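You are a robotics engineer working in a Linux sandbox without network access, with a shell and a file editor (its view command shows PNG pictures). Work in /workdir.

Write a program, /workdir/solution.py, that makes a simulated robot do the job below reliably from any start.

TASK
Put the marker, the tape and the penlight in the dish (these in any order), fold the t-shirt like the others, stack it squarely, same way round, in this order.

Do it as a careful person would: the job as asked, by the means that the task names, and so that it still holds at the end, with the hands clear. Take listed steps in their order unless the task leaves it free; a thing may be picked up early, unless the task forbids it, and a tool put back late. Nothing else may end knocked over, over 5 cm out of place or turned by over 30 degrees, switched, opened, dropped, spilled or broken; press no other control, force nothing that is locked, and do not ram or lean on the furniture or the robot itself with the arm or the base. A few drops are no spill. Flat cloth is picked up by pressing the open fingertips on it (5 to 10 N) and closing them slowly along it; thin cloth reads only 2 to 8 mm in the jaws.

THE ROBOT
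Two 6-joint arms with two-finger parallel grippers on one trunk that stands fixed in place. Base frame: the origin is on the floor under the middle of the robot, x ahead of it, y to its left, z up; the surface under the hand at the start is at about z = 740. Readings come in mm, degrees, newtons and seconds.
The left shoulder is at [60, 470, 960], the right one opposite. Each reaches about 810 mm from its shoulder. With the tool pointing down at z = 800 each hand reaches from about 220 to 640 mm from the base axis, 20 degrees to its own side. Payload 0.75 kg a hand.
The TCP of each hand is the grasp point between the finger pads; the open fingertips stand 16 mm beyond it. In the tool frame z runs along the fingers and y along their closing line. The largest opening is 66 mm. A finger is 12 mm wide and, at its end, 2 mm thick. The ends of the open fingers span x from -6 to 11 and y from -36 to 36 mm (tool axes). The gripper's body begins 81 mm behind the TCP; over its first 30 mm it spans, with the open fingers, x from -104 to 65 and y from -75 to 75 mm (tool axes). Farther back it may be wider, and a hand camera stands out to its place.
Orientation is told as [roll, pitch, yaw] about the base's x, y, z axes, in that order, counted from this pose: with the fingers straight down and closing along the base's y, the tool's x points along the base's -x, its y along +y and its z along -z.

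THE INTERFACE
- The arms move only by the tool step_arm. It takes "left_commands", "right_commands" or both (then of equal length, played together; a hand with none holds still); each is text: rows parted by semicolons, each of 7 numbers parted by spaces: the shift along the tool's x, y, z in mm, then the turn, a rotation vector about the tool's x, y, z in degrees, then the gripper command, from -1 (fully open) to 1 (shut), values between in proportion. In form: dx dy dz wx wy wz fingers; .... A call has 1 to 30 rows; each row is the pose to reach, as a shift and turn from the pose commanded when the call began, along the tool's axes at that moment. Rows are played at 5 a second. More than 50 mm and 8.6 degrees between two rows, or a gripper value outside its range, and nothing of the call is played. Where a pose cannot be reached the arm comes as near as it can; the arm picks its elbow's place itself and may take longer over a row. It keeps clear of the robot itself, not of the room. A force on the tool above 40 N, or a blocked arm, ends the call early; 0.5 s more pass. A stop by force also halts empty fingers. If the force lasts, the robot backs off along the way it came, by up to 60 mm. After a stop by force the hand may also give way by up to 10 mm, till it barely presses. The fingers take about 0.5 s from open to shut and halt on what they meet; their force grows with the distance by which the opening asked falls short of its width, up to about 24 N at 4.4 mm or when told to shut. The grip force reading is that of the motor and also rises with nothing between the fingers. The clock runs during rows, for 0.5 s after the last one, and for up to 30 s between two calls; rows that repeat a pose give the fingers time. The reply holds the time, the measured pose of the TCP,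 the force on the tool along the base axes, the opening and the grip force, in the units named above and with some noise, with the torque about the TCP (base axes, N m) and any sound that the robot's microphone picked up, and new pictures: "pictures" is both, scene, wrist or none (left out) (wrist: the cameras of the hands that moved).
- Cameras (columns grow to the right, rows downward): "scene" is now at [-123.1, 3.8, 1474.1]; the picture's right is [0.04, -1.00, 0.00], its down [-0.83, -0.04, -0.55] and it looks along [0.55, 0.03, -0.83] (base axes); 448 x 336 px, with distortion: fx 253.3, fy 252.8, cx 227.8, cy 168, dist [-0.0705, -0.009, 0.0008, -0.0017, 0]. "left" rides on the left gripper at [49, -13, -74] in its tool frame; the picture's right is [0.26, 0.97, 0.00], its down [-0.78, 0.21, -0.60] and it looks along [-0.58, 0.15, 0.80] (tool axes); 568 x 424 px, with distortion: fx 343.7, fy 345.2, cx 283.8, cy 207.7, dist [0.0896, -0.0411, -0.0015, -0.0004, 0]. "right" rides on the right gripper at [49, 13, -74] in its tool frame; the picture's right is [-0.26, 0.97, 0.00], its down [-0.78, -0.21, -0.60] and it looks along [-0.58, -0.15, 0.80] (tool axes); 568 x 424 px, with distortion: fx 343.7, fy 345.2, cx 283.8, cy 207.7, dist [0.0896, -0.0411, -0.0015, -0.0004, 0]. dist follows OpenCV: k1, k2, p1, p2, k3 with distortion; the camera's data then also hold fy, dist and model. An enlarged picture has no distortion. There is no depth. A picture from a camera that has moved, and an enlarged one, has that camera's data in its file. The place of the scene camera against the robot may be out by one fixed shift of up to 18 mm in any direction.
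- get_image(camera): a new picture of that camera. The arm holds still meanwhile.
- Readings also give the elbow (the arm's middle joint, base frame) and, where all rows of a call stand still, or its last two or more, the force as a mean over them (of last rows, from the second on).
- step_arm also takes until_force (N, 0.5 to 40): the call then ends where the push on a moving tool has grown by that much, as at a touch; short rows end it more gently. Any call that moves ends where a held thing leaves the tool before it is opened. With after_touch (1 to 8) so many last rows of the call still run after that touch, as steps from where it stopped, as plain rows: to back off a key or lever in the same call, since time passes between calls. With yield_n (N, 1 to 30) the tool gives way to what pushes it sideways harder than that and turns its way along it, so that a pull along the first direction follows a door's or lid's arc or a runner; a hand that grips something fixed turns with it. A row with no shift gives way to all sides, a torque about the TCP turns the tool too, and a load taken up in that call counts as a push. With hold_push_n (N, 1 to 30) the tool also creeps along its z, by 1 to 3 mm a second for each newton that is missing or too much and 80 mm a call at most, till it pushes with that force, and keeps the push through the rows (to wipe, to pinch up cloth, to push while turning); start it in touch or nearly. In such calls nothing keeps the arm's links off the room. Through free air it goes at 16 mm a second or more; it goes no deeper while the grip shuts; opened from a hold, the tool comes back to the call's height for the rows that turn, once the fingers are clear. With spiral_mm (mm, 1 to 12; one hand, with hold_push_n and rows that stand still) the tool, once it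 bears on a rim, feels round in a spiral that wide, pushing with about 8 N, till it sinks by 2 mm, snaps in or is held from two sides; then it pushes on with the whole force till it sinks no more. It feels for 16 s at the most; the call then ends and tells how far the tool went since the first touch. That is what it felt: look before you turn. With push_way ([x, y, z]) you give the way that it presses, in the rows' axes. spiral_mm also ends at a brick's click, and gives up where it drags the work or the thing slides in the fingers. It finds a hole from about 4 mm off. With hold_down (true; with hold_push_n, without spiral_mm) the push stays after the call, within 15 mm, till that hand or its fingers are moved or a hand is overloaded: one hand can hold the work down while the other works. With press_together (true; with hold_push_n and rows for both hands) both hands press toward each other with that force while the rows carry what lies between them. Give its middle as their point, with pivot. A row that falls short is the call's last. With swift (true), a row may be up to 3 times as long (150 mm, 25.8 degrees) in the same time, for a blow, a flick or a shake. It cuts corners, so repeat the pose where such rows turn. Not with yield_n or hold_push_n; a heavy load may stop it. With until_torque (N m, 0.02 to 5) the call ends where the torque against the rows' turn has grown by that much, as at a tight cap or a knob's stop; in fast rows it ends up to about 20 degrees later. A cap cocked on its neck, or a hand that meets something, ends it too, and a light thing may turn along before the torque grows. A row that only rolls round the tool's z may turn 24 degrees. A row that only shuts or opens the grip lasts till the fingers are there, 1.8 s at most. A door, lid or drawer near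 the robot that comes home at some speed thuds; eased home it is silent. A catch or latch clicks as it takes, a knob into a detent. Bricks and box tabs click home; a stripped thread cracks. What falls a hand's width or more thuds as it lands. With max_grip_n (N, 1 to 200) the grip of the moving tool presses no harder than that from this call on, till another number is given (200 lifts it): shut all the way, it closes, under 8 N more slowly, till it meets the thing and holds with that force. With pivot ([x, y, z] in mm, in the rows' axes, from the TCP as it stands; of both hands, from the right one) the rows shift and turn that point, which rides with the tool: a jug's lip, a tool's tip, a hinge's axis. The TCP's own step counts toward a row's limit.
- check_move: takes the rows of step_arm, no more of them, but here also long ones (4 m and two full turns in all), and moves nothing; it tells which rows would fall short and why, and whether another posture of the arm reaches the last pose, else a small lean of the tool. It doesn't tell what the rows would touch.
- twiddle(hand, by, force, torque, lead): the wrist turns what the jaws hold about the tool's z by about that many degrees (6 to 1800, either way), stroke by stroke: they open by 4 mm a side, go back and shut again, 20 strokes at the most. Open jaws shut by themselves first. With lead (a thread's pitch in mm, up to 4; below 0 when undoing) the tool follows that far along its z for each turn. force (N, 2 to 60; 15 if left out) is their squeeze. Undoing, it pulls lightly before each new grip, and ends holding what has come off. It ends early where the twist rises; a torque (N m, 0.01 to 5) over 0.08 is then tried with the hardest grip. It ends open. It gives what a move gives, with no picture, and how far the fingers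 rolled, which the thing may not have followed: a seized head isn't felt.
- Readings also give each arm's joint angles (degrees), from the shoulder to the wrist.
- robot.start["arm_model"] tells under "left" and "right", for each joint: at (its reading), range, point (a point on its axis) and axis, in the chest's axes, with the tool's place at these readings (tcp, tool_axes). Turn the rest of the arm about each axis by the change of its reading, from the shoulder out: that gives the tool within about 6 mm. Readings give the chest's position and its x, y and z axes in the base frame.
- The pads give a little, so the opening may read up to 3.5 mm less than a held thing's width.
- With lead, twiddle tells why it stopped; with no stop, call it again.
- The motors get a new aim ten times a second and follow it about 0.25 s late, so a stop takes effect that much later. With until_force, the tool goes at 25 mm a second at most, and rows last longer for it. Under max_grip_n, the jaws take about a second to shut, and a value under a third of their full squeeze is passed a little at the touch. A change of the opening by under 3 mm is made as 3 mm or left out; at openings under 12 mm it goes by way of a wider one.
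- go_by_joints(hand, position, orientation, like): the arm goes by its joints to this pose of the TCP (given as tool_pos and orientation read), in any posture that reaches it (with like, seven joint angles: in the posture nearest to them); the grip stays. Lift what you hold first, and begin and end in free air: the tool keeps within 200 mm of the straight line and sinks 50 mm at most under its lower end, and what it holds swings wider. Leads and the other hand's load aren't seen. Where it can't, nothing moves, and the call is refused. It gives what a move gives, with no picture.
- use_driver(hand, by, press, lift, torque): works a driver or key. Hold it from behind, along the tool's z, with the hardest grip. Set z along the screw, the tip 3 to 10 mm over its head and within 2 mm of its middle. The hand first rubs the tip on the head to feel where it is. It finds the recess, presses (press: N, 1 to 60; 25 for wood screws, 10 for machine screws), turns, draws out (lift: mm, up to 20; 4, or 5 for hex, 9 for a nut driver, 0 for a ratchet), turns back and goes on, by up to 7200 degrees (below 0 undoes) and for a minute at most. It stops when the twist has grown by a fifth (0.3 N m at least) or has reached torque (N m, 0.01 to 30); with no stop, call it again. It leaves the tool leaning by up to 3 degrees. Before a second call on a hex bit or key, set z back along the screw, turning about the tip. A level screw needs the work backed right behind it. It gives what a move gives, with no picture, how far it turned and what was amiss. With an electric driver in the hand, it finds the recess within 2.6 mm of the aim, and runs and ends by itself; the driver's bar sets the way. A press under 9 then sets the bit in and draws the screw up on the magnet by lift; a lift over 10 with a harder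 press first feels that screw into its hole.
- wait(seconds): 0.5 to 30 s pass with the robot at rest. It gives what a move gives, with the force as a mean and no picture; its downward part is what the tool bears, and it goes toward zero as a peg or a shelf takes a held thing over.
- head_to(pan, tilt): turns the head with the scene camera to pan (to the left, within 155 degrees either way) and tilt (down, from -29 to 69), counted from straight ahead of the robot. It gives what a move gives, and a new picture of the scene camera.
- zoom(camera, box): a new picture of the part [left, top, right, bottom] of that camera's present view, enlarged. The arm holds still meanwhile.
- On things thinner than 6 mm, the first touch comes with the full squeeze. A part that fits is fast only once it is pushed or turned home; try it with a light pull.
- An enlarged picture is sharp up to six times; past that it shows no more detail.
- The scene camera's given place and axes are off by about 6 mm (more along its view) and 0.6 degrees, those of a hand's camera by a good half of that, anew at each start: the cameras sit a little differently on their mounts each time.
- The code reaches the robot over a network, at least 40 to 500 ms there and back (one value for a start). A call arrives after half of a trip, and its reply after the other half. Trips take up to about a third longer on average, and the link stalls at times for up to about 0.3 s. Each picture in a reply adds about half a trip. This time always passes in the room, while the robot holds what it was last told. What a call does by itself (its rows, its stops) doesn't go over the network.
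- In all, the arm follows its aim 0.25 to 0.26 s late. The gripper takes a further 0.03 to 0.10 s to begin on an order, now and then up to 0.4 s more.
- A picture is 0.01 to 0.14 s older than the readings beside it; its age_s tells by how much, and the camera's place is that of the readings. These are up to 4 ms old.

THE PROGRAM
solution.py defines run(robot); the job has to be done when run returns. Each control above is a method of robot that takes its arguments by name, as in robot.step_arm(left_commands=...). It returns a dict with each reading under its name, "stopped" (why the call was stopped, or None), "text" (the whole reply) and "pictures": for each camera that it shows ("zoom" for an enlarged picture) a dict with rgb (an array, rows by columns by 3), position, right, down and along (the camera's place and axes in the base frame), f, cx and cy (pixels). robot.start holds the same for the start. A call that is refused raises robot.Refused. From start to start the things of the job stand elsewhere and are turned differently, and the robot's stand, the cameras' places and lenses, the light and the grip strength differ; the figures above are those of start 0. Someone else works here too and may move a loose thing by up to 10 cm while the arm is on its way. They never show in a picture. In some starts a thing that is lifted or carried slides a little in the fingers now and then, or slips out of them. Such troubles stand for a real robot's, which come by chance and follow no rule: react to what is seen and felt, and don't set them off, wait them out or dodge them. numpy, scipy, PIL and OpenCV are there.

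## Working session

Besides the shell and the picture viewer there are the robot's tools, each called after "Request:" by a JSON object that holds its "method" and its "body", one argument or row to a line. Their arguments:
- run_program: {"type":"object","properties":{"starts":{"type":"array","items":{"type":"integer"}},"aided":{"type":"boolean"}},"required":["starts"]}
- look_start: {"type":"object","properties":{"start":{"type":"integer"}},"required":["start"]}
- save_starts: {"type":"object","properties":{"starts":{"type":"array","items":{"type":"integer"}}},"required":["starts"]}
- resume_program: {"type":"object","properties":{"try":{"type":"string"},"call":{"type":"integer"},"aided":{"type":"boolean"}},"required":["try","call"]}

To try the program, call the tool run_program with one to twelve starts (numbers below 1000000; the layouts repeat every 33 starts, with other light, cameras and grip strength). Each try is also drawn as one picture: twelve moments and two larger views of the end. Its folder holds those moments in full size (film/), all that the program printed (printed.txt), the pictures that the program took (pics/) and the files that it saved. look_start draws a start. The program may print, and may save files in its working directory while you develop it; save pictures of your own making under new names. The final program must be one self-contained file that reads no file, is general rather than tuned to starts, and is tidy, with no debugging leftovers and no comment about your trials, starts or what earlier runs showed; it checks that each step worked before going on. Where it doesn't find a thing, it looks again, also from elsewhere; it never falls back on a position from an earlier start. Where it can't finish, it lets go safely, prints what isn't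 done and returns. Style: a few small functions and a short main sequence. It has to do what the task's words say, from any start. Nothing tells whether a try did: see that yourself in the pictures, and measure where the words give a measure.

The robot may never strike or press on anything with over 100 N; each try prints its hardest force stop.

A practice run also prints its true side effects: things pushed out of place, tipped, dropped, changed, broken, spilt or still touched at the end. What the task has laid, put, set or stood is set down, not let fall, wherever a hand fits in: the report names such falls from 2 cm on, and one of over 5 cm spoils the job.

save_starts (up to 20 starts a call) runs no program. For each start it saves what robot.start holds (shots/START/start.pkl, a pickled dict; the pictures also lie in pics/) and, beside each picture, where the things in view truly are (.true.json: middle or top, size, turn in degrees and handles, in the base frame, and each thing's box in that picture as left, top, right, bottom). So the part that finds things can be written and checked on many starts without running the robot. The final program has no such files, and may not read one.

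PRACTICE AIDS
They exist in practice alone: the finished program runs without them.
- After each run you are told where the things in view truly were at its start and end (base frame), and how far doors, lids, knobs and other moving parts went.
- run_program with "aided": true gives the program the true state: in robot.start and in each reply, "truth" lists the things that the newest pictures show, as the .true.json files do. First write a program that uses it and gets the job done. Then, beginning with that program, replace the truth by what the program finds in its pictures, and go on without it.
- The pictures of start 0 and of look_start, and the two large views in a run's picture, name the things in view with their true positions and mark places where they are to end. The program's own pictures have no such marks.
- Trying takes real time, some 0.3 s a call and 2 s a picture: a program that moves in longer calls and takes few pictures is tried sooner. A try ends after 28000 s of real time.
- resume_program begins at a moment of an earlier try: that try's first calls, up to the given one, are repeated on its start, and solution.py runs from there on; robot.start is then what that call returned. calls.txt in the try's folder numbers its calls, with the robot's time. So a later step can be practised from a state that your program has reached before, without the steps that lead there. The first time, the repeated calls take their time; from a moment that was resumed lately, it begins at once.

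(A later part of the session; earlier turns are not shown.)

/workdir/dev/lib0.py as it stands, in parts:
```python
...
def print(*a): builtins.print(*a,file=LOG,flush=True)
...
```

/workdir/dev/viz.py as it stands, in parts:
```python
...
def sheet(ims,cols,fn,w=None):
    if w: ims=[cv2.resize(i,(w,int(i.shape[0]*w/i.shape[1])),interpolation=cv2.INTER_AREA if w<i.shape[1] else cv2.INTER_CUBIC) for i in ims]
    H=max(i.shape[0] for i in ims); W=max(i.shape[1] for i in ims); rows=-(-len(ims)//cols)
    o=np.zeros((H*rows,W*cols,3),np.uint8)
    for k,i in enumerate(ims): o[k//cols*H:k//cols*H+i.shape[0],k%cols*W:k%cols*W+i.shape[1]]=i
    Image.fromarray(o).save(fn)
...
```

```bash
cd /workdir/dev; cat src/b_items.py; cat build.sh; cat row.py st.py
```

```text
# ---------------------------------------------------------------- the dish and the small things

def find(arms, eyes, name, near=None):
    """Finds a thing; if it doesn't show, looks again with the hands out of the way, then elsewhere."""
    thing = spot_thing(eyes.look(at(near, TABLE), 170), name) if near is not None else None
    if not thing:
        arms.park()
        thing = eyes.search(name, near)
    if not thing:
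        arms.move({hand: [(at((420, 620 * side), 1180),)] for hand, side in SIDE.items()})
        thing = eyes.search(name, near)
    if not thing:
        raise Failed('the %s is nowhere to be seen' % name)
    return thing


def dish_axes(dish):
    """The bearing of the dish's length, and unit vectors along it and to its left."""
    yaw = nearest_turn(dish.yaw, 0)
    return yaw, heading(yaw), heading(yaw + 90)


def slide_dish(arms, eyes, dish, goal_y):
    """Slides the dish sideways with the open fingertips against its left wall."""
    for _ in range(3):
        yaw, _, across = dish_axes(dish)
        way = goal_y - dish.centre[1]
        if abs(way) < 18:
            return dish
        contact, slack = (56, -25) if way > 0 else (80, 25)
        start = dish.centre + (contact + slack) * across
        end = dish.centre + contact * across + (0, way)
        axes = level('left', at(start, TABLE), yaw + 90)
        arms.move({'left': [(at(start, 850), axes, OPEN)]})
        seen = spot_thing(eyes.look(at(dish.centre, TABLE), 170), 'dish')
        if seen and np.linalg.norm(seen.centre - dish.centre) > 15:
            dish = seen
            continue
        arms.move({'left': [(at(start, 790),)]})
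        arms.approach({'left': at(start, TABLE + 14)})
        if arms.tip('left')[2] < TABLE + 24:
            arms.shift(['left'], at(end - start, 0), at(end - start + slack / 2 * across, 0), step=20)
        arms.shift(['left'], (0, 0, 130))
        dish = find(arms, eyes, 'dish', dish.centre + (0, way))
        note('dish', np.round(dish.centre), round(dish.yaw), goal_y, TRUTH.get('dish', {}).get('centre'))  # dev
    if abs(goal_y - dish.centre[1]) > 30:
        raise Failed('the dish could not be slid')
    return dish


def holds(arms, hand):
    return arms.width(hand) > 11


def jaw_middle(picture, tip, axes):
    """Where a hand's camera, which sits a little off its given place, sees the middle of the open jaws."""
    across = np.arange(-45, 45.1, 0.5)
    rgb = sampled(picture, tip + grid(np.arange(-8, 16, 0.5), across, 0) @ axes.T)
    value = rgb.max(2)
    fingers = patches((value < 0.6 * np.median(value)) & (value < 1.5 * rgb[..., 0] + 3))[:2]
    if len(fingers) < 2:
        return tip
    first, second = sorted((across[finger[:, 0, 0]] for finger in fingers), key=np.mean)
    return tip + np.clip((first.max() + second.min()) / 2, -6, 6) * axes[:, 1]


def off_centre(arms, eyes, hand, name, thing, base):
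    """How far the hand's own camera sees the thing to one side of where it was thought to be."""
    picture = eyes.from_hand(hand)
    keep('hand_' + name, picture)  # dev
    error = jaw_middle(picture, arms.tip(hand), arms.axes(hand)) - arms.tip(hand)
    note(' jaws', np.round(error, 1))  # dev
    axes = Frame(thing.centre + error[:2], thing.yaw)
    for outline in coloured(picture, name)[:1]:
        d, w = axes.measure(on_plane(picture, outline, base + 0.8 * thing.height))
        w = w[abs(d) < 24]
        if len(w) and abs(np.ptp(w) - (sum(SIZES[name][1:]) - thing.height)) < 9:
            return np.clip((w.min() + w.max()) / 2, -14, 14) * axes.left
    return np.zeros(2)


def cloth_moved(before, after, centre):
    """Whether the creases around a point have changed from one picture to the other."""
    span = np.arange(-130, 130, 2.0)
    views = [sampled(picture, at(centre, 0) + grid(span, span, TABLE + 5)).astype(np.float32) + 1 for picture in (before, after)]
    cloth = np.all([(rgb[..., 0] < 0.78 * rgb[..., 2]) & (rgb[..., 2] > 50) for rgb in views], 0)
    cloth = cv2.erode(cloth.astype(np.uint8), np.ones((15, 15), np.uint8)) > 0
    creases = [(cv2.GaussianBlur(shade, (0, 0), 1.5) - cv2.GaussianBlur(shade, (0, 0), 4))[cloth]
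               for shade in (np.log(rgb[..., 2]) for rgb in views)]
    note(' likeness', cloth.sum(), cloth.sum() > 1000 and round(np.corrcoef(creases)[0, 1], 2))  # dev
    return cloth.sum() > 1000 and np.corrcoef(creases)[0, 1] < 0.7


def pick(arms, eyes, hand, name, thing, base):
    """Takes a thing from above, after a last look at it. Returns whether the hand holds it, and nothing else."""
    opening = min(SIZES[name][1] + 19, OPEN)
    period = 90 if name == 'tape' else 180
    thing = thing._replace(yaw=nearest_turn(thing.yaw, 100, period))
    for _ in range(3):
        axes = level(hand, at(thing.centre, base), thing.yaw)
        arms.move({hand: [(at(thing.centre, base + 125), axes, opening), (at(thing.centre, base + 105),)]})
        before = eyes.look(at(thing.centre, base), 150)
        seen = spot_thing(before, name, base)
        note('pick', hand, name, np.round(thing.centre), round(thing.yaw), seen and (np.round(seen.centre), round(seen.yaw), seen.height), {k: TRUTH.get(name, {}).get(k) for k in ('centre', 'yaw')}); keep('pick_' + name, eyes.last)  # dev
        if not seen:
            return False
        turned = nearest_turn(seen.yaw - thing.yaw, 0, period)
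        moved = np.linalg.norm(seen.centre - thing.centre)
        thing = Thing(seen.centre, thing.yaw + turned, seen.height)
        if moved < 15 and abs(turned) < 8:
            break
    hover = at(thing.centre, base + thing.height + 9 + lowest(axes, opening))
    arms.move({hand: [(hover + (0, 0, 6),)]})
    arms.approach({hand: hover})
    aside = off_centre(arms, eyes, hand, name, thing, base)
    if np.linalg.norm(aside) > 3:
        arms.approach({hand: hover + at(aside, 0)})
    goal = at(thing.centre + aside, base + 2 + lowest(axes, opening))
    arms.approach({hand: goal})
    note(' down', np.round(aside, 1), np.round(arms.tip(hand) - goal, 1))  # dev
    if arms.tip(hand)[2] > goal[2] + 8:
        arms.shift([hand], (0, 0, 100))
        return False
    arms.grip([hand], SHUT)
    lifted = holds(arms, hand) and arms.shift([hand], (0, 0, 50), step=30) and holds(arms, hand)
    if lifted and base > TABLE and cloth_moved(before, eyes.look(at(thing.centre, base), 150), thing.centre):
        arms.approach({hand: goal})
        lifted = False
    keep('lifted_' + name, eyes.last); note(' lifted', lifted, arms.width(hand))  # dev
    if not lifted:
        arms.grip([hand], opening)
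        arms.shift([hand], (0, 0, 90))
    return lifted


def set_down(arms, hand, entry, place, yaw, base):
    """Carries the held thing low over the table, lowers it at `entry` and leaves it at `place`."""
    axes, width = level(hand, at(place, base), yaw), arms.width(hand)
    if arms.move({hand: [(at(entry, TABLE + 56), axes), (at(entry, base + 42),)]}, step=35) and holds(arms, hand):
        floor = base + lowest(axes, width)
        arms.approach({hand: at(entry, base + 36)})
        arms.approach({hand: at(entry, floor + 8)})
        arms.approach({hand: at(place, floor + 2)})
        note(' set', np.round(place), round(yaw), np.round(arms.tip(hand) - at(place, floor + 2), 1), arms.width(hand))  # dev
    arms.grip([hand], min(width + 13, OPEN))
    arms.shift([hand], (0, 0, 35), step=18)
    arms.shift([hand], (0, 0, 85))


def in_dish(picture, name, dish):
    """Whether a good part of the thing shows within the dish's walls, and none of it outside."""
    _, along, across = dish_axes(dish)
    length, width, height = SIZES[name]
    for outline in coloured(picture, name):
        for top in (0.8 * height, 0.8 * width):
            points = on_plane(picture, outline, TABLE + 4 + top)
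            inside = abs((points - dish.centre) @ np.c_[along, across]) < np.array(SIZES['dish'][:2]) / 2 + 4
            if cv2.contourArea(cv2.convexHull(points)) > 0.3 * length * width and inside.all():
                return True
    return False


def put_in_dish(arms, eyes, name, thing, dish, relay):
    """Only the left hand reaches the dish: the right one passes things by way of the relay spot."""
    base = TABLE
    for _ in range(7):
        hand = 'left' if thing.centre[1] > -115 else 'right'
        near = thing.centre
        if pick(arms, eyes, hand, name, thing, base):
            base = TABLE + 5
            if hand == 'left':
                dish = spot_thing(eyes.look(at(dish.centre, TABLE), 190), 'dish', tolerance=0.4) or dish
                yaw, along, across = dish_axes(dish)
                set_down(arms, hand, *(dish.centre + a * along + b * across for a, b in SLOTS[name]), yaw, TABLE + 4)
            else:
                set_down(arms, hand, relay.centre, relay.centre, relay.yaw, base)
            near = arms.tip(hand)[:2]
        if hand == 'right':
            arms.move({hand: [(at((380, -420), 960), tool(0))]})
        dish = find(arms, eyes, 'dish', dish.centre)
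        if in_dish(eyes.look(at(dish.centre, TABLE), 130), name, dish):
            keep('in_' + name, eyes.last)  # dev
            return dish
        thing = find(arms, eyes, name, near)
    raise Failed('the %s could not be put in the dish' % name)


def relay_spot(picture):
    """The smoothest place that both hands reach, and the bearing of the cloth's folds there."""
    points = grid(np.arange(200, 560, 2.0), np.arange(-180, 180, 2.0), TABLE + 5)
    x, y = points[..., 0], points[..., 1]
    grey = cv2.cvtColor(sampled(picture, points), cv2.COLOR_RGB2GRAY)
    dx, dy = np.gradient(cv2.GaussianBlur(np.log(grey + 5.0), (0, 0), 1.5))
    roughness = cv2.GaussianBlur(np.hypot(dx, dy), (0, 0), 9)
    shared = (x > 285) & (np.hypot(x - 60, abs(y) + 470) < ARM_LENGTH + 10)
    best = np.unravel_index(np.argmin(np.where(shared, roughness, np.inf)), x.shape)
    around = np.hypot(x - x[best] - 30, y - y[best]) < 70
    across = bearing((np.sum((dx * dx - dy * dy)[around]), np.sum(2 * (dx * dy)[around]))) / 2
    return Thing(np.array([x[best] - 5, y[best]]), across + 90)
#!/bin/bash
cd /workdir/dev
cat src/dev_head.py ids.py var.py src/a_base.py src/b_items.py src/c_cloth.py src/d_main.py > ../solution.py
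python3 -c "import ast;ast.parse(open('../solution.py').read())" && (python3 -m pyflakes ../solution.py 2>/dev/null; echo built)
from viz import *
OFF={2:(100,0),3:(100,0),4:(50,0),19:(50,0),28:(50,0),20:(0,-50),**{k:(0,50) for k in (7,14,16,24)},**{k:(50,50) for k in (12,13,18,22,27,30,32)}}
def tile(f,n,s,w):
    p=loadpic(f); ox,oy=OFF.get(s%33,(0,0))
    if n.startswith('end'): im=ortho([p],z=795,xr=(160+ox,600+ox),yr=(-820+oy,-380+oy),res=440/w,grid=False); cv2.rectangle(im,(int(63*w/440),int(32*w/440)),(int(349*w/440),int(404*w/440)),(255,255,255),1)
    elif n=='flap': im=ortho([p],z=750,xr=(170+ox,610+ox),yr=(-290+oy,150+oy),res=440/w,grid=False)
    elif n=='dragged': im=ortho([p],z=750,xr=(170+ox,610+ox),yr=(-580+oy,-140+oy),res=440/w,grid=False)
    elif n.startswith('rawturn'): im=ortho([p],z=800,xr=(160+ox,660+ox),yr=(-720+oy,-220+oy),res=500/w,grid=False)
    elif n in('half','init','freed'): im=ortho([p],z=745,xr=(150,930),yr=(-450+oy,330+oy),res=780/w,grid=False)
    else: im=cv2.resize(p['rgb'],(w,int(w*p['rgb'].shape[0]/p['rgb'].shape[1])),interpolation=cv2.INTER_AREA)
    o=np.zeros((w,w,3),np.uint8); im=im[:w,:w]; o[:im.shape[0],:im.shape[1]]=im; cv2.putText(o,f'{s} {n}',(3,12),0,.42,(0,0,0),3); cv2.putText(o,f'{s} {n}',(3,12),0,.42,(255,255,0),1); return o
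if __name__=='__main__':
    run,starts,names,cols=sys.argv[1],sys.argv[2].split(','),sys.argv[3].split(','),int(sys.argv[4]); w=int(sys.argv[5]) if len(sys.argv)>5 else 1440//cols; ims=[]
    for s in starts:
        for n in names:
            f=sorted(glob.glob(f'../runs/{run}_start{s}/[0-9]*_{n}.pkl'))
            ims.append(tile(f[-1],n,int(s),w) if f else np.zeros((w,w,3),np.uint8))
    sheet(ims,cols,'out/b.png')
from viz import *
run=sys.argv[1]
for s in sys.argv[2].split(','):
    for n in sys.argv[3].split(','):
        for f in glob.glob(f'../runs/{run}_start{s}/*_{n}.pkl'):
            T=loadpic(f)['TRUTH']; t=T['work t-shirt']; o=np.array(T.get('pile',[[0,0]])[0][:2]) if 'pile' in T else None
            off={'2':(100,0),'3':(100,0),'7':(0,50),'12':(50,50),'20':(0,-50),'4':(50,0)}.get(str(int(s)%33),(0,0))
            c=np.array(t['corners'])[:,:2]-off; m=c.mean(0); c=[c[np.argmax((c-m)@v)] for v in ((1,1),(-1,1),(-1,-1),(1,-1))]
            print(s.rjust(2),n.ljust(7),'FL,NL,NR,FR',' '.join('%d,%d'%tuple(p) for p in c),'neck %d,%d'%tuple(np.array(t['neck'][:2])-off),'top',int(t['top_z']),t.get('lies_open'))
```

```bash
cd /workdir/dev; ls ../runs/019_start3 ../runs/019_start20; ls ../runs/019_start20/pics | tail -n 30; head -n 32 ../runs/019_start3/log.txt | cut -c1-200; python3 row.py 019 3 pick_penlight,pick_tape,lifted_tape,lifted_marker,init,freed 3 480
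```

```text
../runs/019_start20:
00_pick_penlight.pkl
01_hand_penlight.pkl
02_lifted_penlight.pkl
03_in_penlight.pkl
04_pick_tape.pkl
05_hand_tape.pkl
06_lifted_tape.pkl
07_pick_tape.pkl
08_hand_tape.pkl
09_lifted_tape.pkl
10_in_tape.pkl
11_pick_marker.pkl
12_hand_marker.pkl
13_lifted_marker.pkl
14_pick_marker.pkl
15_hand_marker.pkl
16_lifted_marker.pkl
calls.txt
film
film.png
log.txt
pics
printed.txt
solution.py

../runs/019_start3:
00_pick_penlight.pkl
01_hand_penlight.pkl
02_lifted_penlight.pkl
03_in_penlight.pkl
04_pick_tape.pkl
05_hand_tape.pkl
06_lifted_tape.pkl
07_pick_tape.pkl
08_hand_tape.pkl
09_lifted_tape.pkl
10_in_tape.pkl
11_pick_marker.pkl
12_hand_marker.pkl
13_lifted_marker.pkl
14_pick_marker.pkl
15_hand_marker.pkl
16_lifted_marker.pkl
17_in_marker.pkl
18_init.pkl
19_freed.pkl
20_freed.pkl
21_freed.pkl
calls.txt
film
film.png
log.txt
pics
printed.txt
solution.py
159_zoom.json
159_zoom.png
160_zoom.json
160_zoom.png
161_zoom.json
161_zoom.png
162_zoom.json
162_zoom.png
163_zoom.json
163_zoom.png
164_zoom.json
164_zoom.png
167_zoom.json
167_zoom.png
168_zoom.json
168_zoom.png
169_zoom.json
169_zoom.png
170_zoom.json
170_zoom.png
171_zoom.json
171_zoom.png
172_zoom.json
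172_zoom.png
173_zoom.json
173_zoom.png
174_zoom.json
174_zoom.png
175_zoom.json
175_zoom.png
[  22] calib [  4.7  -7.5 -21.7   0.    0.1   0.1] [[1.0, 5.0], [-0.0, 0.0], [0.0, -3.0], [-0.0, -0.0], [5.0, -1.0], [-0.0, 1.0], [-3.0, -0.0], [-0.0, -0.0]]
[  32] STOP 21.1 stopped in row 13 (right hand): the force on the tool changed by as much as was asked; the commanded pose now lies on the row's line, as far along as the tool got 17 [] {'right': (arr
[  32] pile top 774.5886890089349
[  35] pile [ 655. -586.] -0.1 [352. 277. 775.]
[  61] dish [412. 384.] 13 395.7349819319504 [414.0, 393.0, 755.0]
[  64] pick left penlight [578. 353.] 132 (array([578., 352.]), 130, 19) {'centre': [583.0, 362.0, 749.0], 'yaw': -50.0}
[  68]  jaws [-2.2 -2.   0. ]
[  71]  down [7.7 6.5] [-1.1  1.3  0.9]
[  74]  lifted True 29.4
[  86]  set [373. 414.] 13 [ 4.6 -1.4  0.2] 29.1
[  96] pick right tape [ 495. -372.] 100 (array([ 494., -372.]), 100, 26) {'centre': [497.0, -373.0, 753.0], 'yaw': -81.0}
[  99]  jaws [0.7 0.1 0. ]
[ 100]  down [0.6 0.1] [-0.9 -0.8  1.2]
[ 104]  lifted True 52.8
[ 158]  set [395.  18.] 108 [1.4 3.8 3.8] 52.5
[ 218] pick left tape [400.  14.] 107 (array([397.,  14.]), 108, 26) {'centre': [399.0, 17.0, 756.0], 'yaw': -72.0}
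[ 221]  jaws [-2.4 -0.7 -0. ]
[ 228]  down [-0.1 -0. ] [ 0.1  0.7 -1.9]
[ 248]  likeness 4897 0.97
[ 248]  lifted True 51.5
[ 262]  set [463. 403.] 13 [-2.5 -0.9 -1.1] 51.5
[ 269] pick right marker [ 370. -355.] 158 (array([ 370., -355.]), 158, 20) {'centre': [372.0, -355.0, 751.0], 'yaw': -23.0}
[ 272]  jaws [-0.3 -0.7  0. ]
[ 273]  down [0. 0.] [-0.5 -0.8 -0.4]
[ 275]  lifted True 15.6
[ 292]  set [395.  18.] 108 [ 0.7  0.5 -0.7] 15.6
[ 350] pick left marker [394.  15.] 109 (array([391.,  15.]), 108, 20) {'centre': [394.0, 19.0, 755.0], 'yaw': 109.0}
[ 354]  jaws [-2.8 -1.  -0. ]
[ 361]  down [-0.3 -0.1] [-1.3  2.3  1.4]
[ 381]  likeness 4227 0.98
[ 381]  lifted True 16.4
[ 391]  set [418. 343.] 13 [1.9 1.9 1.8] 16.4
```

View /workdir/dev/out/b.png

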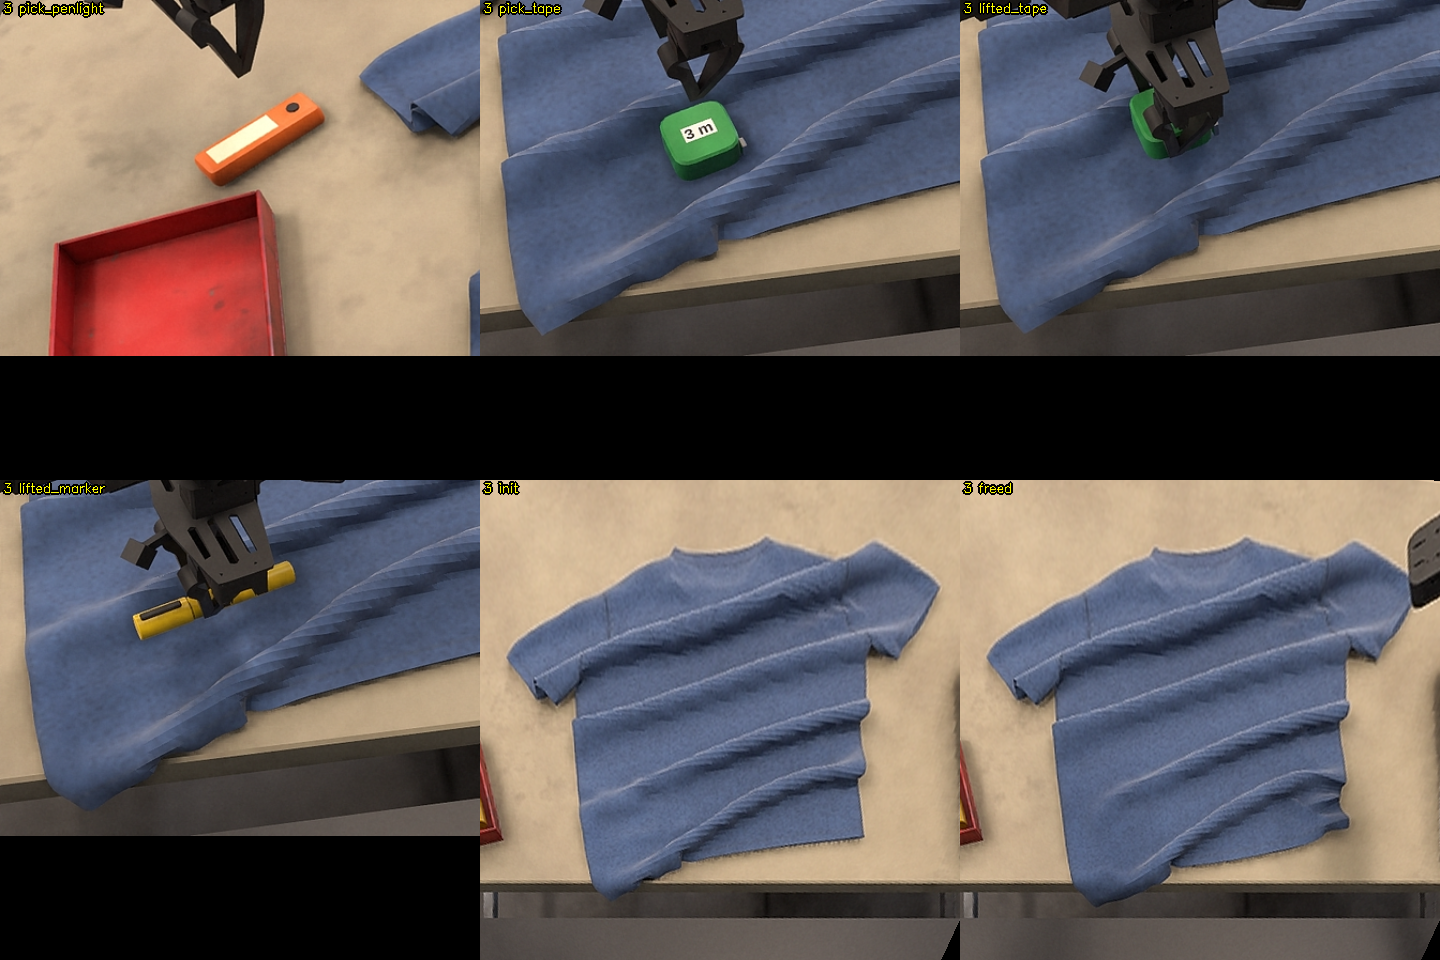

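```bash
cd /workdir/dev; cat viz.py | head -n 60; tail -n 32 ../runs/019_start20/calls.txt | cut -c1-140; python3 - <<'E'
from viz import *
import glob
fs=sorted(glob.glob('../runs/019_start20/pics/*_zoom.png'))
print([f[-12:] for f in fs[-22:]])
ims=[cv2.resize(cv2.imread(f)[...,::-1],(480,360)) for f in [fs[-18],fs[-17],fs[-9]]]
sheet(ims,3,'out/b.png')
E
```

```text
import pickle,json,sys,glob,numpy as np,cv2
from PIL import Image
def loadpic(f):
    if f.endswith('.pkl'): return pickle.load(open(f,'rb'))
    d=json.load(open(f[:-4]+'.json')); d={k:(np.array(v) if isinstance(v,list) else v) for k,v in d.items()}
    d['rgb']=np.array(Image.open(f).convert('RGB')); return d
def project(p,P):
    d=np.asarray(P,float)-p['position']; z=d@p['along']; z=np.where(z>1,z,np.nan)
    x=d@p['right']/z; y=d@p['down']/z
    if 'dist' in p:
        k1,k2,p1,p2,k3=p['dist']; r=x*x+y*y; r=np.where(r<2,r,np.nan); f=1+k1*r+k2*r*r+k3*r**3
        x,y=x*f+2*p1*x*y+p2*(r+2*x*x),y*f+p1*(r+2*y*y)+2*p2*x*y
    return np.stack([p['cx']+p['f']*x,p['cy']+p.get('fy',p['f'])*y],-1)
def ortho(pics,z=742,xr=(100,1050),yr=(-850,750),res=1.25,grid=True):
    xs=np.arange(xr[1],xr[0],-res); ys=np.arange(yr[1],yr[0],-res)
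    X,Y=np.meshgrid(xs,ys,indexing='ij'); out=np.zeros(X.shape+(3,),np.uint8)
    for p in pics:
        uv=np.nan_to_num(project(p,np.stack([X,Y,X*0+z],-1)),nan=-9).astype(np.float32)-0.0
        h,w=p['rgb'].shape[:2]; ok=(uv[...,0]>=0)&(uv[...,0]<w-1)&(uv[...,1]>=0)&(uv[...,1]<h-1)
        out[ok]=cv2.remap(p['rgb'],uv[...,0],uv[...,1],cv2.INTER_CUBIC)[ok]
    if grid:
        g=out.copy()
        for x in range(int(np.ceil(xr[0]/100))*100,xr[1],100):
            r=int((xr[1]-x)/res); cv2.line(g,(0,r),(g.shape[1],r),(255,255,255),1); cv2.putText(out,str(x),(2,r-2),0,.4,(255,255,0),1); cv2.putText(g,str(x),(2,r-2),0,.4,(255,255,0),1)
        for y in range(int(np.ceil(yr[0]/100))*100,yr[1],100):
            c=int((yr[1]-y)/res); cv2.line(g,(c,0),(c,g.shape[0]),(255,255,255),1); cv2.putText(out,str(y),(c+2,12),0,.4,(255,255,0),1); cv2.putText(g,str(y),(c+2,12),0,.4,(255,255,0),1)
        out=cv2.addWeighted(out,.75,g,.25,0)
    return out
def sheet(ims,cols,fn,w=None):
    if w: ims=[cv2.resize(i,(w,int(i.shape[0]*w/i.shape[1])),interpolation=cv2.INTER_AREA if w<i.shape[1] else cv2.INTER_CUBIC) for i in ims]
    H=max(i.shape[0] for i in ims); W=max(i.shape[1] for i in ims); rows=-(-len(ims)//cols)
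    o=np.zeros((H*rows,W*cols,3),np.uint8)
    for k,i in enumerate(ims): o[k//cols*H:k//cols*H+i.shape[0],k%cols*W:k%cols*W+i.shape[1]]=i
    Image.fromarray(o).save(fn)
def label(im,t):
    im=im.copy(); cv2.putText(im,t,(30,34),0,.6,(0,0,0),4); cv2.putText(im,t,(30,34),0,.6,(255,255,0),1); return im
120 130.7 s step_arm
121 131.8 s step_arm
122 131.9 s zoom
123 132.1 s zoom
124 134.8 s step_arm
125 135.9 s step_arm
126 137.3 s step_arm
127 138.3 s step_arm
128 139.8 s step_arm
129 140.8 s step_arm
130 141.9 s step_arm
131 142.0 s zoom
132 144.9 s step_arm
133 145.0 s zoom
134 145.2 s zoom
135 145.4 s zoom
136 145.6 s zoom
137 145.8 s zoom
138 146.0 s zoom
139 146.2 s zoom
140 146.4 s zoom
141 146.6 s zoom
142 148.3 s step_arm
143 148.4 s zoom
144 148.6 s zoom
145 148.8 s zoom
146 149.0 s zoom
147 149.2 s zoom
148 149.4 s zoom
149 149.6 s zoom
150 149.8 s zoom
151 150.0 s zoom
['139_zoom.png', '143_zoom.png', '145_zoom.png', '154_zoom.png', '156_zoom.png', '157_zoom.png', '158_zoom.png', '159_zoom.png', '160_zoom.png', '161_zoom.png', '162_zoom.png', '163_zoom.png', '164_zoom.png', '167_zoom.png', '168_zoom.png', '169_zoom.png', '170_zoom.png', '171_zoom.png', '172_zoom.png', '173_zoom.png', '174_zoom.png', '175_zoom.png']
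```

View /workdir/dev/out/b.png

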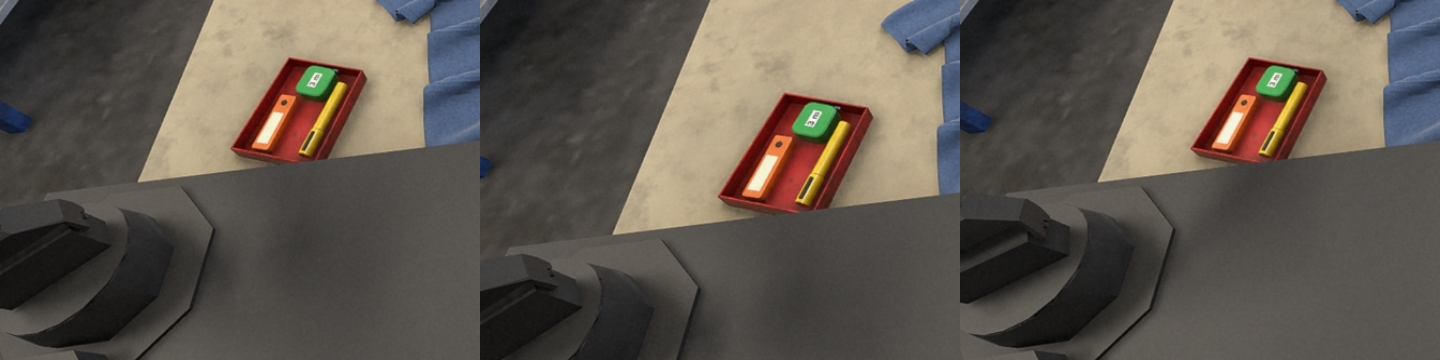

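```bash
cd /workdir/dev; for s in 0 1 5 8 2 7 9 10 11 12; do echo == $s; grep -E " side | ppinch| held| fold | way |STOP" ../runs/019_start$s/log.txt | tail -n +2 | cut -c8-150; done; python3 row.py 019 0,5,9,10,11,8 wpile0,wpile1 4 480
```

```text
== 0
 fold 529 turned 1.6 neck [  0. 530.] [552.0, -58.0, 742.0]
 way [   8. -263.]
 fold 287 turned -1.2 neck [ -9. 272.] [561.0, -317.0, 742.0]
 fold 270 turned -1.1 neck [-10. 256.] [562.0, -333.0, 742.0]
 side -1 insets [54, 29, 10, 10, 35] far 21 near -10
 side 1 insets [-15, -17, -21, -23, -24] far -9 near -6
STOP 298.4 stopped in row 9 (right hand): the held thing left the tool; the commanded pose is now the measured one 11 [] {'right': (array([ 226
 ppinch 4 [1.1, -1.2, 5.0] 1 [0.5, 0.4, 6.5] 6.6
 held 5.8
 ppinch 5 [1.1, -0.7, 2.9] -1 [-0.3, -0.1, 9.7] 2.6
 held 2.2
 side -1 insets [14, 11, 2, 3, 12] far 8 near -13
 side 1 insets [-7, -7, -11, -13, -13] far -6 near -12
== 1
 fold 523 turned 0.7 neck [ -7. 522.] [553.0, -68.0, 742.0]
 way [   2. -257.]
 fold 274 turned -2.4 neck [ -7. 259.] [554.0, -331.0, 742.0]
 fold 267 turned -2.7 neck [ -7. 250.] [554.0, -339.0, 742.0]
 side -1 insets [59, 15, 9, 13, 32] far 14 near 1
 side 1 insets [-20, -18, -15, -15, -15] far -2 near -11
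 ppinch 0 [-0.3, -1.3, 7.9] -2 [0.1, -0.1, 2.3] 0.0
 ppinch 0 [-0.3, 0.0, 4.8] -1 [-2.9, 2.2, 7.8] 3.5
 held 3.5
 side -1 insets [14, 6, 3, 4, 26] far 11 near -3
 side 1 insets [-16, -9, -8, -8, -8] far 1 near -22
 ppinch 0 [-0.2, -1.8, 9.7] -2 [0.3, 0.5, 1.8] 0.0
 side -1 insets [14, 4, 0, -2, 23] far 16 near -6
 side 1 insets [-20, -10, -4, -1, 3] far 10 near -32
== 5
 fold 531 turned 2.4 neck [ -4. 541.] [566.0, -49.0, 742.0]
 way [   0. -265.]
 fold 306 turned -1.0 neck [-10. 298.] [569.0, -295.0, 742.0]
 fold 271 turned -0.9 neck [ -9. 260.] [565.0, -330.0, 742.0]
 fold 269 turned -1.0 neck [ -8. 258.] [565.0, -334.0, 742.0]
 side -1 insets [55, 24, 11, 11, 28] far 18 near 11
 side 1 insets [-21, -13, -17, -21, -23] far -4 near 5
 ppinch 5 [1.1, -0.6, 3.5] 1 [0.7, -3.8, 8.2] 7.7
 held 7.0
 ppinch 4 [1.3, -0.9, 4.0] 1 [7.6, -5.9, 9.8] 8.6
 held 3.1
 side -1 insets [13, 8, 3, 1, 11] far -14 near 10
 side 1 insets [-18, -10, -10, -13, -13] far -4 near 1
== 8
 fold 523 turned 2.4 neck [ -8. 521.] [567.0, -67.0, 742.0]
 way [  -3. -260.]
 fold 287 turned -1.1 neck [-22. 231.] [568.0, -322.0, 742.0]
 fold 268 turned -1.5 neck [-23. 204.] [567.0, -343.0, 742.0]
 side -1 insets [46, 19, 9, 10, 33] far 41 near -9
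 side 1 insets [-8, -13, -18, -22, -25] far -8 near 1
 ppinch 0 [-1.6, -0.2, 6.0] -1 [7.8, -5.9, 9.4] 4.2
 held 4.0
 ppinch 0 [-0.2, -1.6, 8.4] 1 [2.3, -4.7, 14.4] 8.6
 held 7.8
 side -1 insets [4, 3, 1, 1, 11] far 7 near -16
 side 1 insets [2, -5, -8, -15, -21] far -6 near -1
== 2
 fold 523 turned 0.4 neck [  1. 520.] [648.0, -70.0, 742.0]
 way [   9. -242.]
 fold 305 turned -0.6 neck [ -5. 294.] [654.0, -297.0, 742.0]
 fold 286 turned -0.9 neck [ -6. 273.] [654.0, -317.0, 742.0]
 side -1 insets [59, 23, 11, 14, 42] far 19 near 1
 side 1 insets [-30, -37, -37, -38, -45] far 2 near 4
 ppinch 4 [1.8, -1.4, 3.5] -3 [0.7, -0.8, 12.0] 0.0
 ppinch 7 [-16.2, 6.5, 3.1] -1 [-12.5, 3.2, 8.1] 1.9
 held 1.9
STOP 337.7 None 4 ['right hand out of reach, approached as far as the arm can: row 2 (row 2: joint 2 at its end (1 is at the shoulder); short b
STOP 338.8 None 3 ['right hand out of reach, approached as far as the arm can: row 1 (row 1: joint 2 at its end (1 is at the shoulder); short b
 side -1 insets [16, 6, -1, 10, 24] far 22 near 6
 side 1 insets [-19, -24, -25, -26, -33] far -3 near -2
 ppinch 3 [-5.6, 5.0, 3.2] -7 [0.5, -1.4, 6.1] 0.0
 side -1 insets [20, 4, -1, 14, 26] far 21 near 2
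 side 1 insets [-25, -27, -25, -21, -25] far -1 near -9
== 7
 fold 521 turned -0.6 neck [ -4. 511.] [552.0, -30.0, 742.0]
 way [   4. -268.]
 fold 276 turned -2.6 neck [-11. 257.] [559.0, -283.0, 742.0]
 fold 259 turned -2.2 neck [-17. 207.] [558.0, -299.0, 742.0]
 fold 254 turned -2.3 neck [-19. 203.] [558.0, -304.0, 742.0]
 side -1 insets [50, 25, 9, 17, 50] far 15 near -22
 side 1 insets [-7, -10, -14, -16, -24] far -4 near -6
 ppinch 5 [-0.3, -1.0, 7.8] 2 [-0.6, -0.2, 10.3] 0.0
 ppinch 5 [0.3, -1.0, 3.5] 2 [2.4, 2.0, 12.4] 8.4
 held 3.4
 side -1 insets [9, 5, 7, 17, 52] far 13 near -21
 side 1 insets [2, -4, -8, -11, -21] far -5 near -7
 ppinch 4 [0.6, -0.7, 9.3] 2 [-1.2, 3.0, 14.8] 5.2
STOP 435.7 stopped in row 4 (right hand): the held thing left the tool; the commanded pose is now the measured one 7 [] {'right': (array([ 219.
 held 0.0
 side -1 insets [20, 5, 7, 16, 48] far 15 near -22
 side 1 insets [2, -4, -8, -11, -20] far -6 near -8
== 9
 fold 524 turned 1.0 neck [ -2. 519.] [555.0, -71.0, 742.0]
 way [   5. -257.]
 fold 292 turned -0.0 neck [ -9. 277.] [561.0, -314.0, 742.0]
 fold 270 turned -0.2 neck [ -7. 255.] [560.0, -336.0, 742.0]
 side -1 insets [54, 20, 11, 10, 39] far 20 near -1
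 side 1 insets [-21, -17, -20, -19, -21] far -4 near -6
 ppinch 2 [0.4, -2.6, 6.6] 1 [-0.2, -2.3, 13.2] 9.0
 held 6.9
 ppinch 3 [1.5, -1.9, 6.2] -2 [9.9, -8.7, 4.8] 4.2
 held 3.9
 side -1 insets [7, -1, -4, -2, 11] far 4 near -4
 side 1 insets [-13, -8, -11, -10, -9] far -10 near -6
== 10
 fold 530 turned 2.1 neck [ -3. 532.] [550.0, -54.0, 742.0]
 way [   7. -264.]
 fold 274 turned 1.3 neck [-11. 268.] [557.0, -319.0, 742.0]
 fold 266 turned 1.0 neck [-10. 261.] [557.0, -327.0, 742.0]
 side -1 insets [31, 12, 3, 9, 17] far 0 near 13
 side 1 insets [-48, -36, -23, -19, -19] far 0 near -5
 ppinch 5 [1.8, -1.3, 4.4] 1 [0.5, 0.8, 10.6] 3.4
 held 3.3
 side -1 insets [12, 7, 0, 5, 12] far -6 near 13
 side 1 insets [-43, -29, -17, -13, -13] far -5 near -6
== 11
 fold 526 turned -0.1 neck [ -4. 529.] [554.0, -63.0, 742.0]
 way [   3. -244.]
 fold 302 turned -5.1 neck [-20. 250.] [562.0, -308.0, 742.0]
 fold 283 turned -5.1 neck [-20. 229.] [563.0, -328.0, 742.0]
 side -1 insets [12, 11, 11, 13, 60] far -1 near 7
 side 1 insets [-29, -29, -31, -39, -52] far -1 near 2
 ppinch 4 [0.4, -2.0, 5.0] -2 [-1.5, -2.0, 11.5] 4.6
 held 3.8
 side -1 insets [13, 12, 16, 13, 18] far -1 near -8
 side 1 insets [-29, -29, -31, -41, -54] far -1 near -2
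== 12
 fold 533 turned 0.8 neck [  6. 532.] [597.0, -10.0, 742.0]
 way [  12. -266.]
 fold 288 turned -1.2 neck [-10. 273.] [611.0, -268.0, 742.0]
 fold 273 turned -1.1 neck [-21. 212.] [612.0, -284.0, 742.0]
 side -1 insets [39, 16, 11, 18, 51] far 20 near -10
 side 1 insets [-16, -15, -22, -27, -31] far 0 near -6
STOP 315.6 stopped in row 4 (right hand): the force on the tool passed its limit at 46 N (the readings are from after the stop); the commanded 
 ppinch 10 [-1.9, 0.8, 6.9] 12 [5.0, -4.0, -0.1] 0.0
 ppinch 5 [-3.7, 1.0, 11.7] 5 [7.5, -2.0, 13.9] 8.7
 held 4.2
 side -1 insets [12, 10, 9, 13, 53] far 3 near -2
 side 1 insets [-13, -12, -16, -24, -31] far -4 near -7
STOP 350.0 stopped in row 3 (right hand): the force on the tool passed its limit at 42 N (the readings are from after the stop); the commanded 
 ppinch 10 [-1.6, 0.5, 6.1] 11 [5.7, -4.9, -0.2] 0.0
 side -1 insets [11, 11, 10, 19, 61] far 3 near 4
 side 1 insets [-12, -12, -16, -24, -32] far -5 near -8
```

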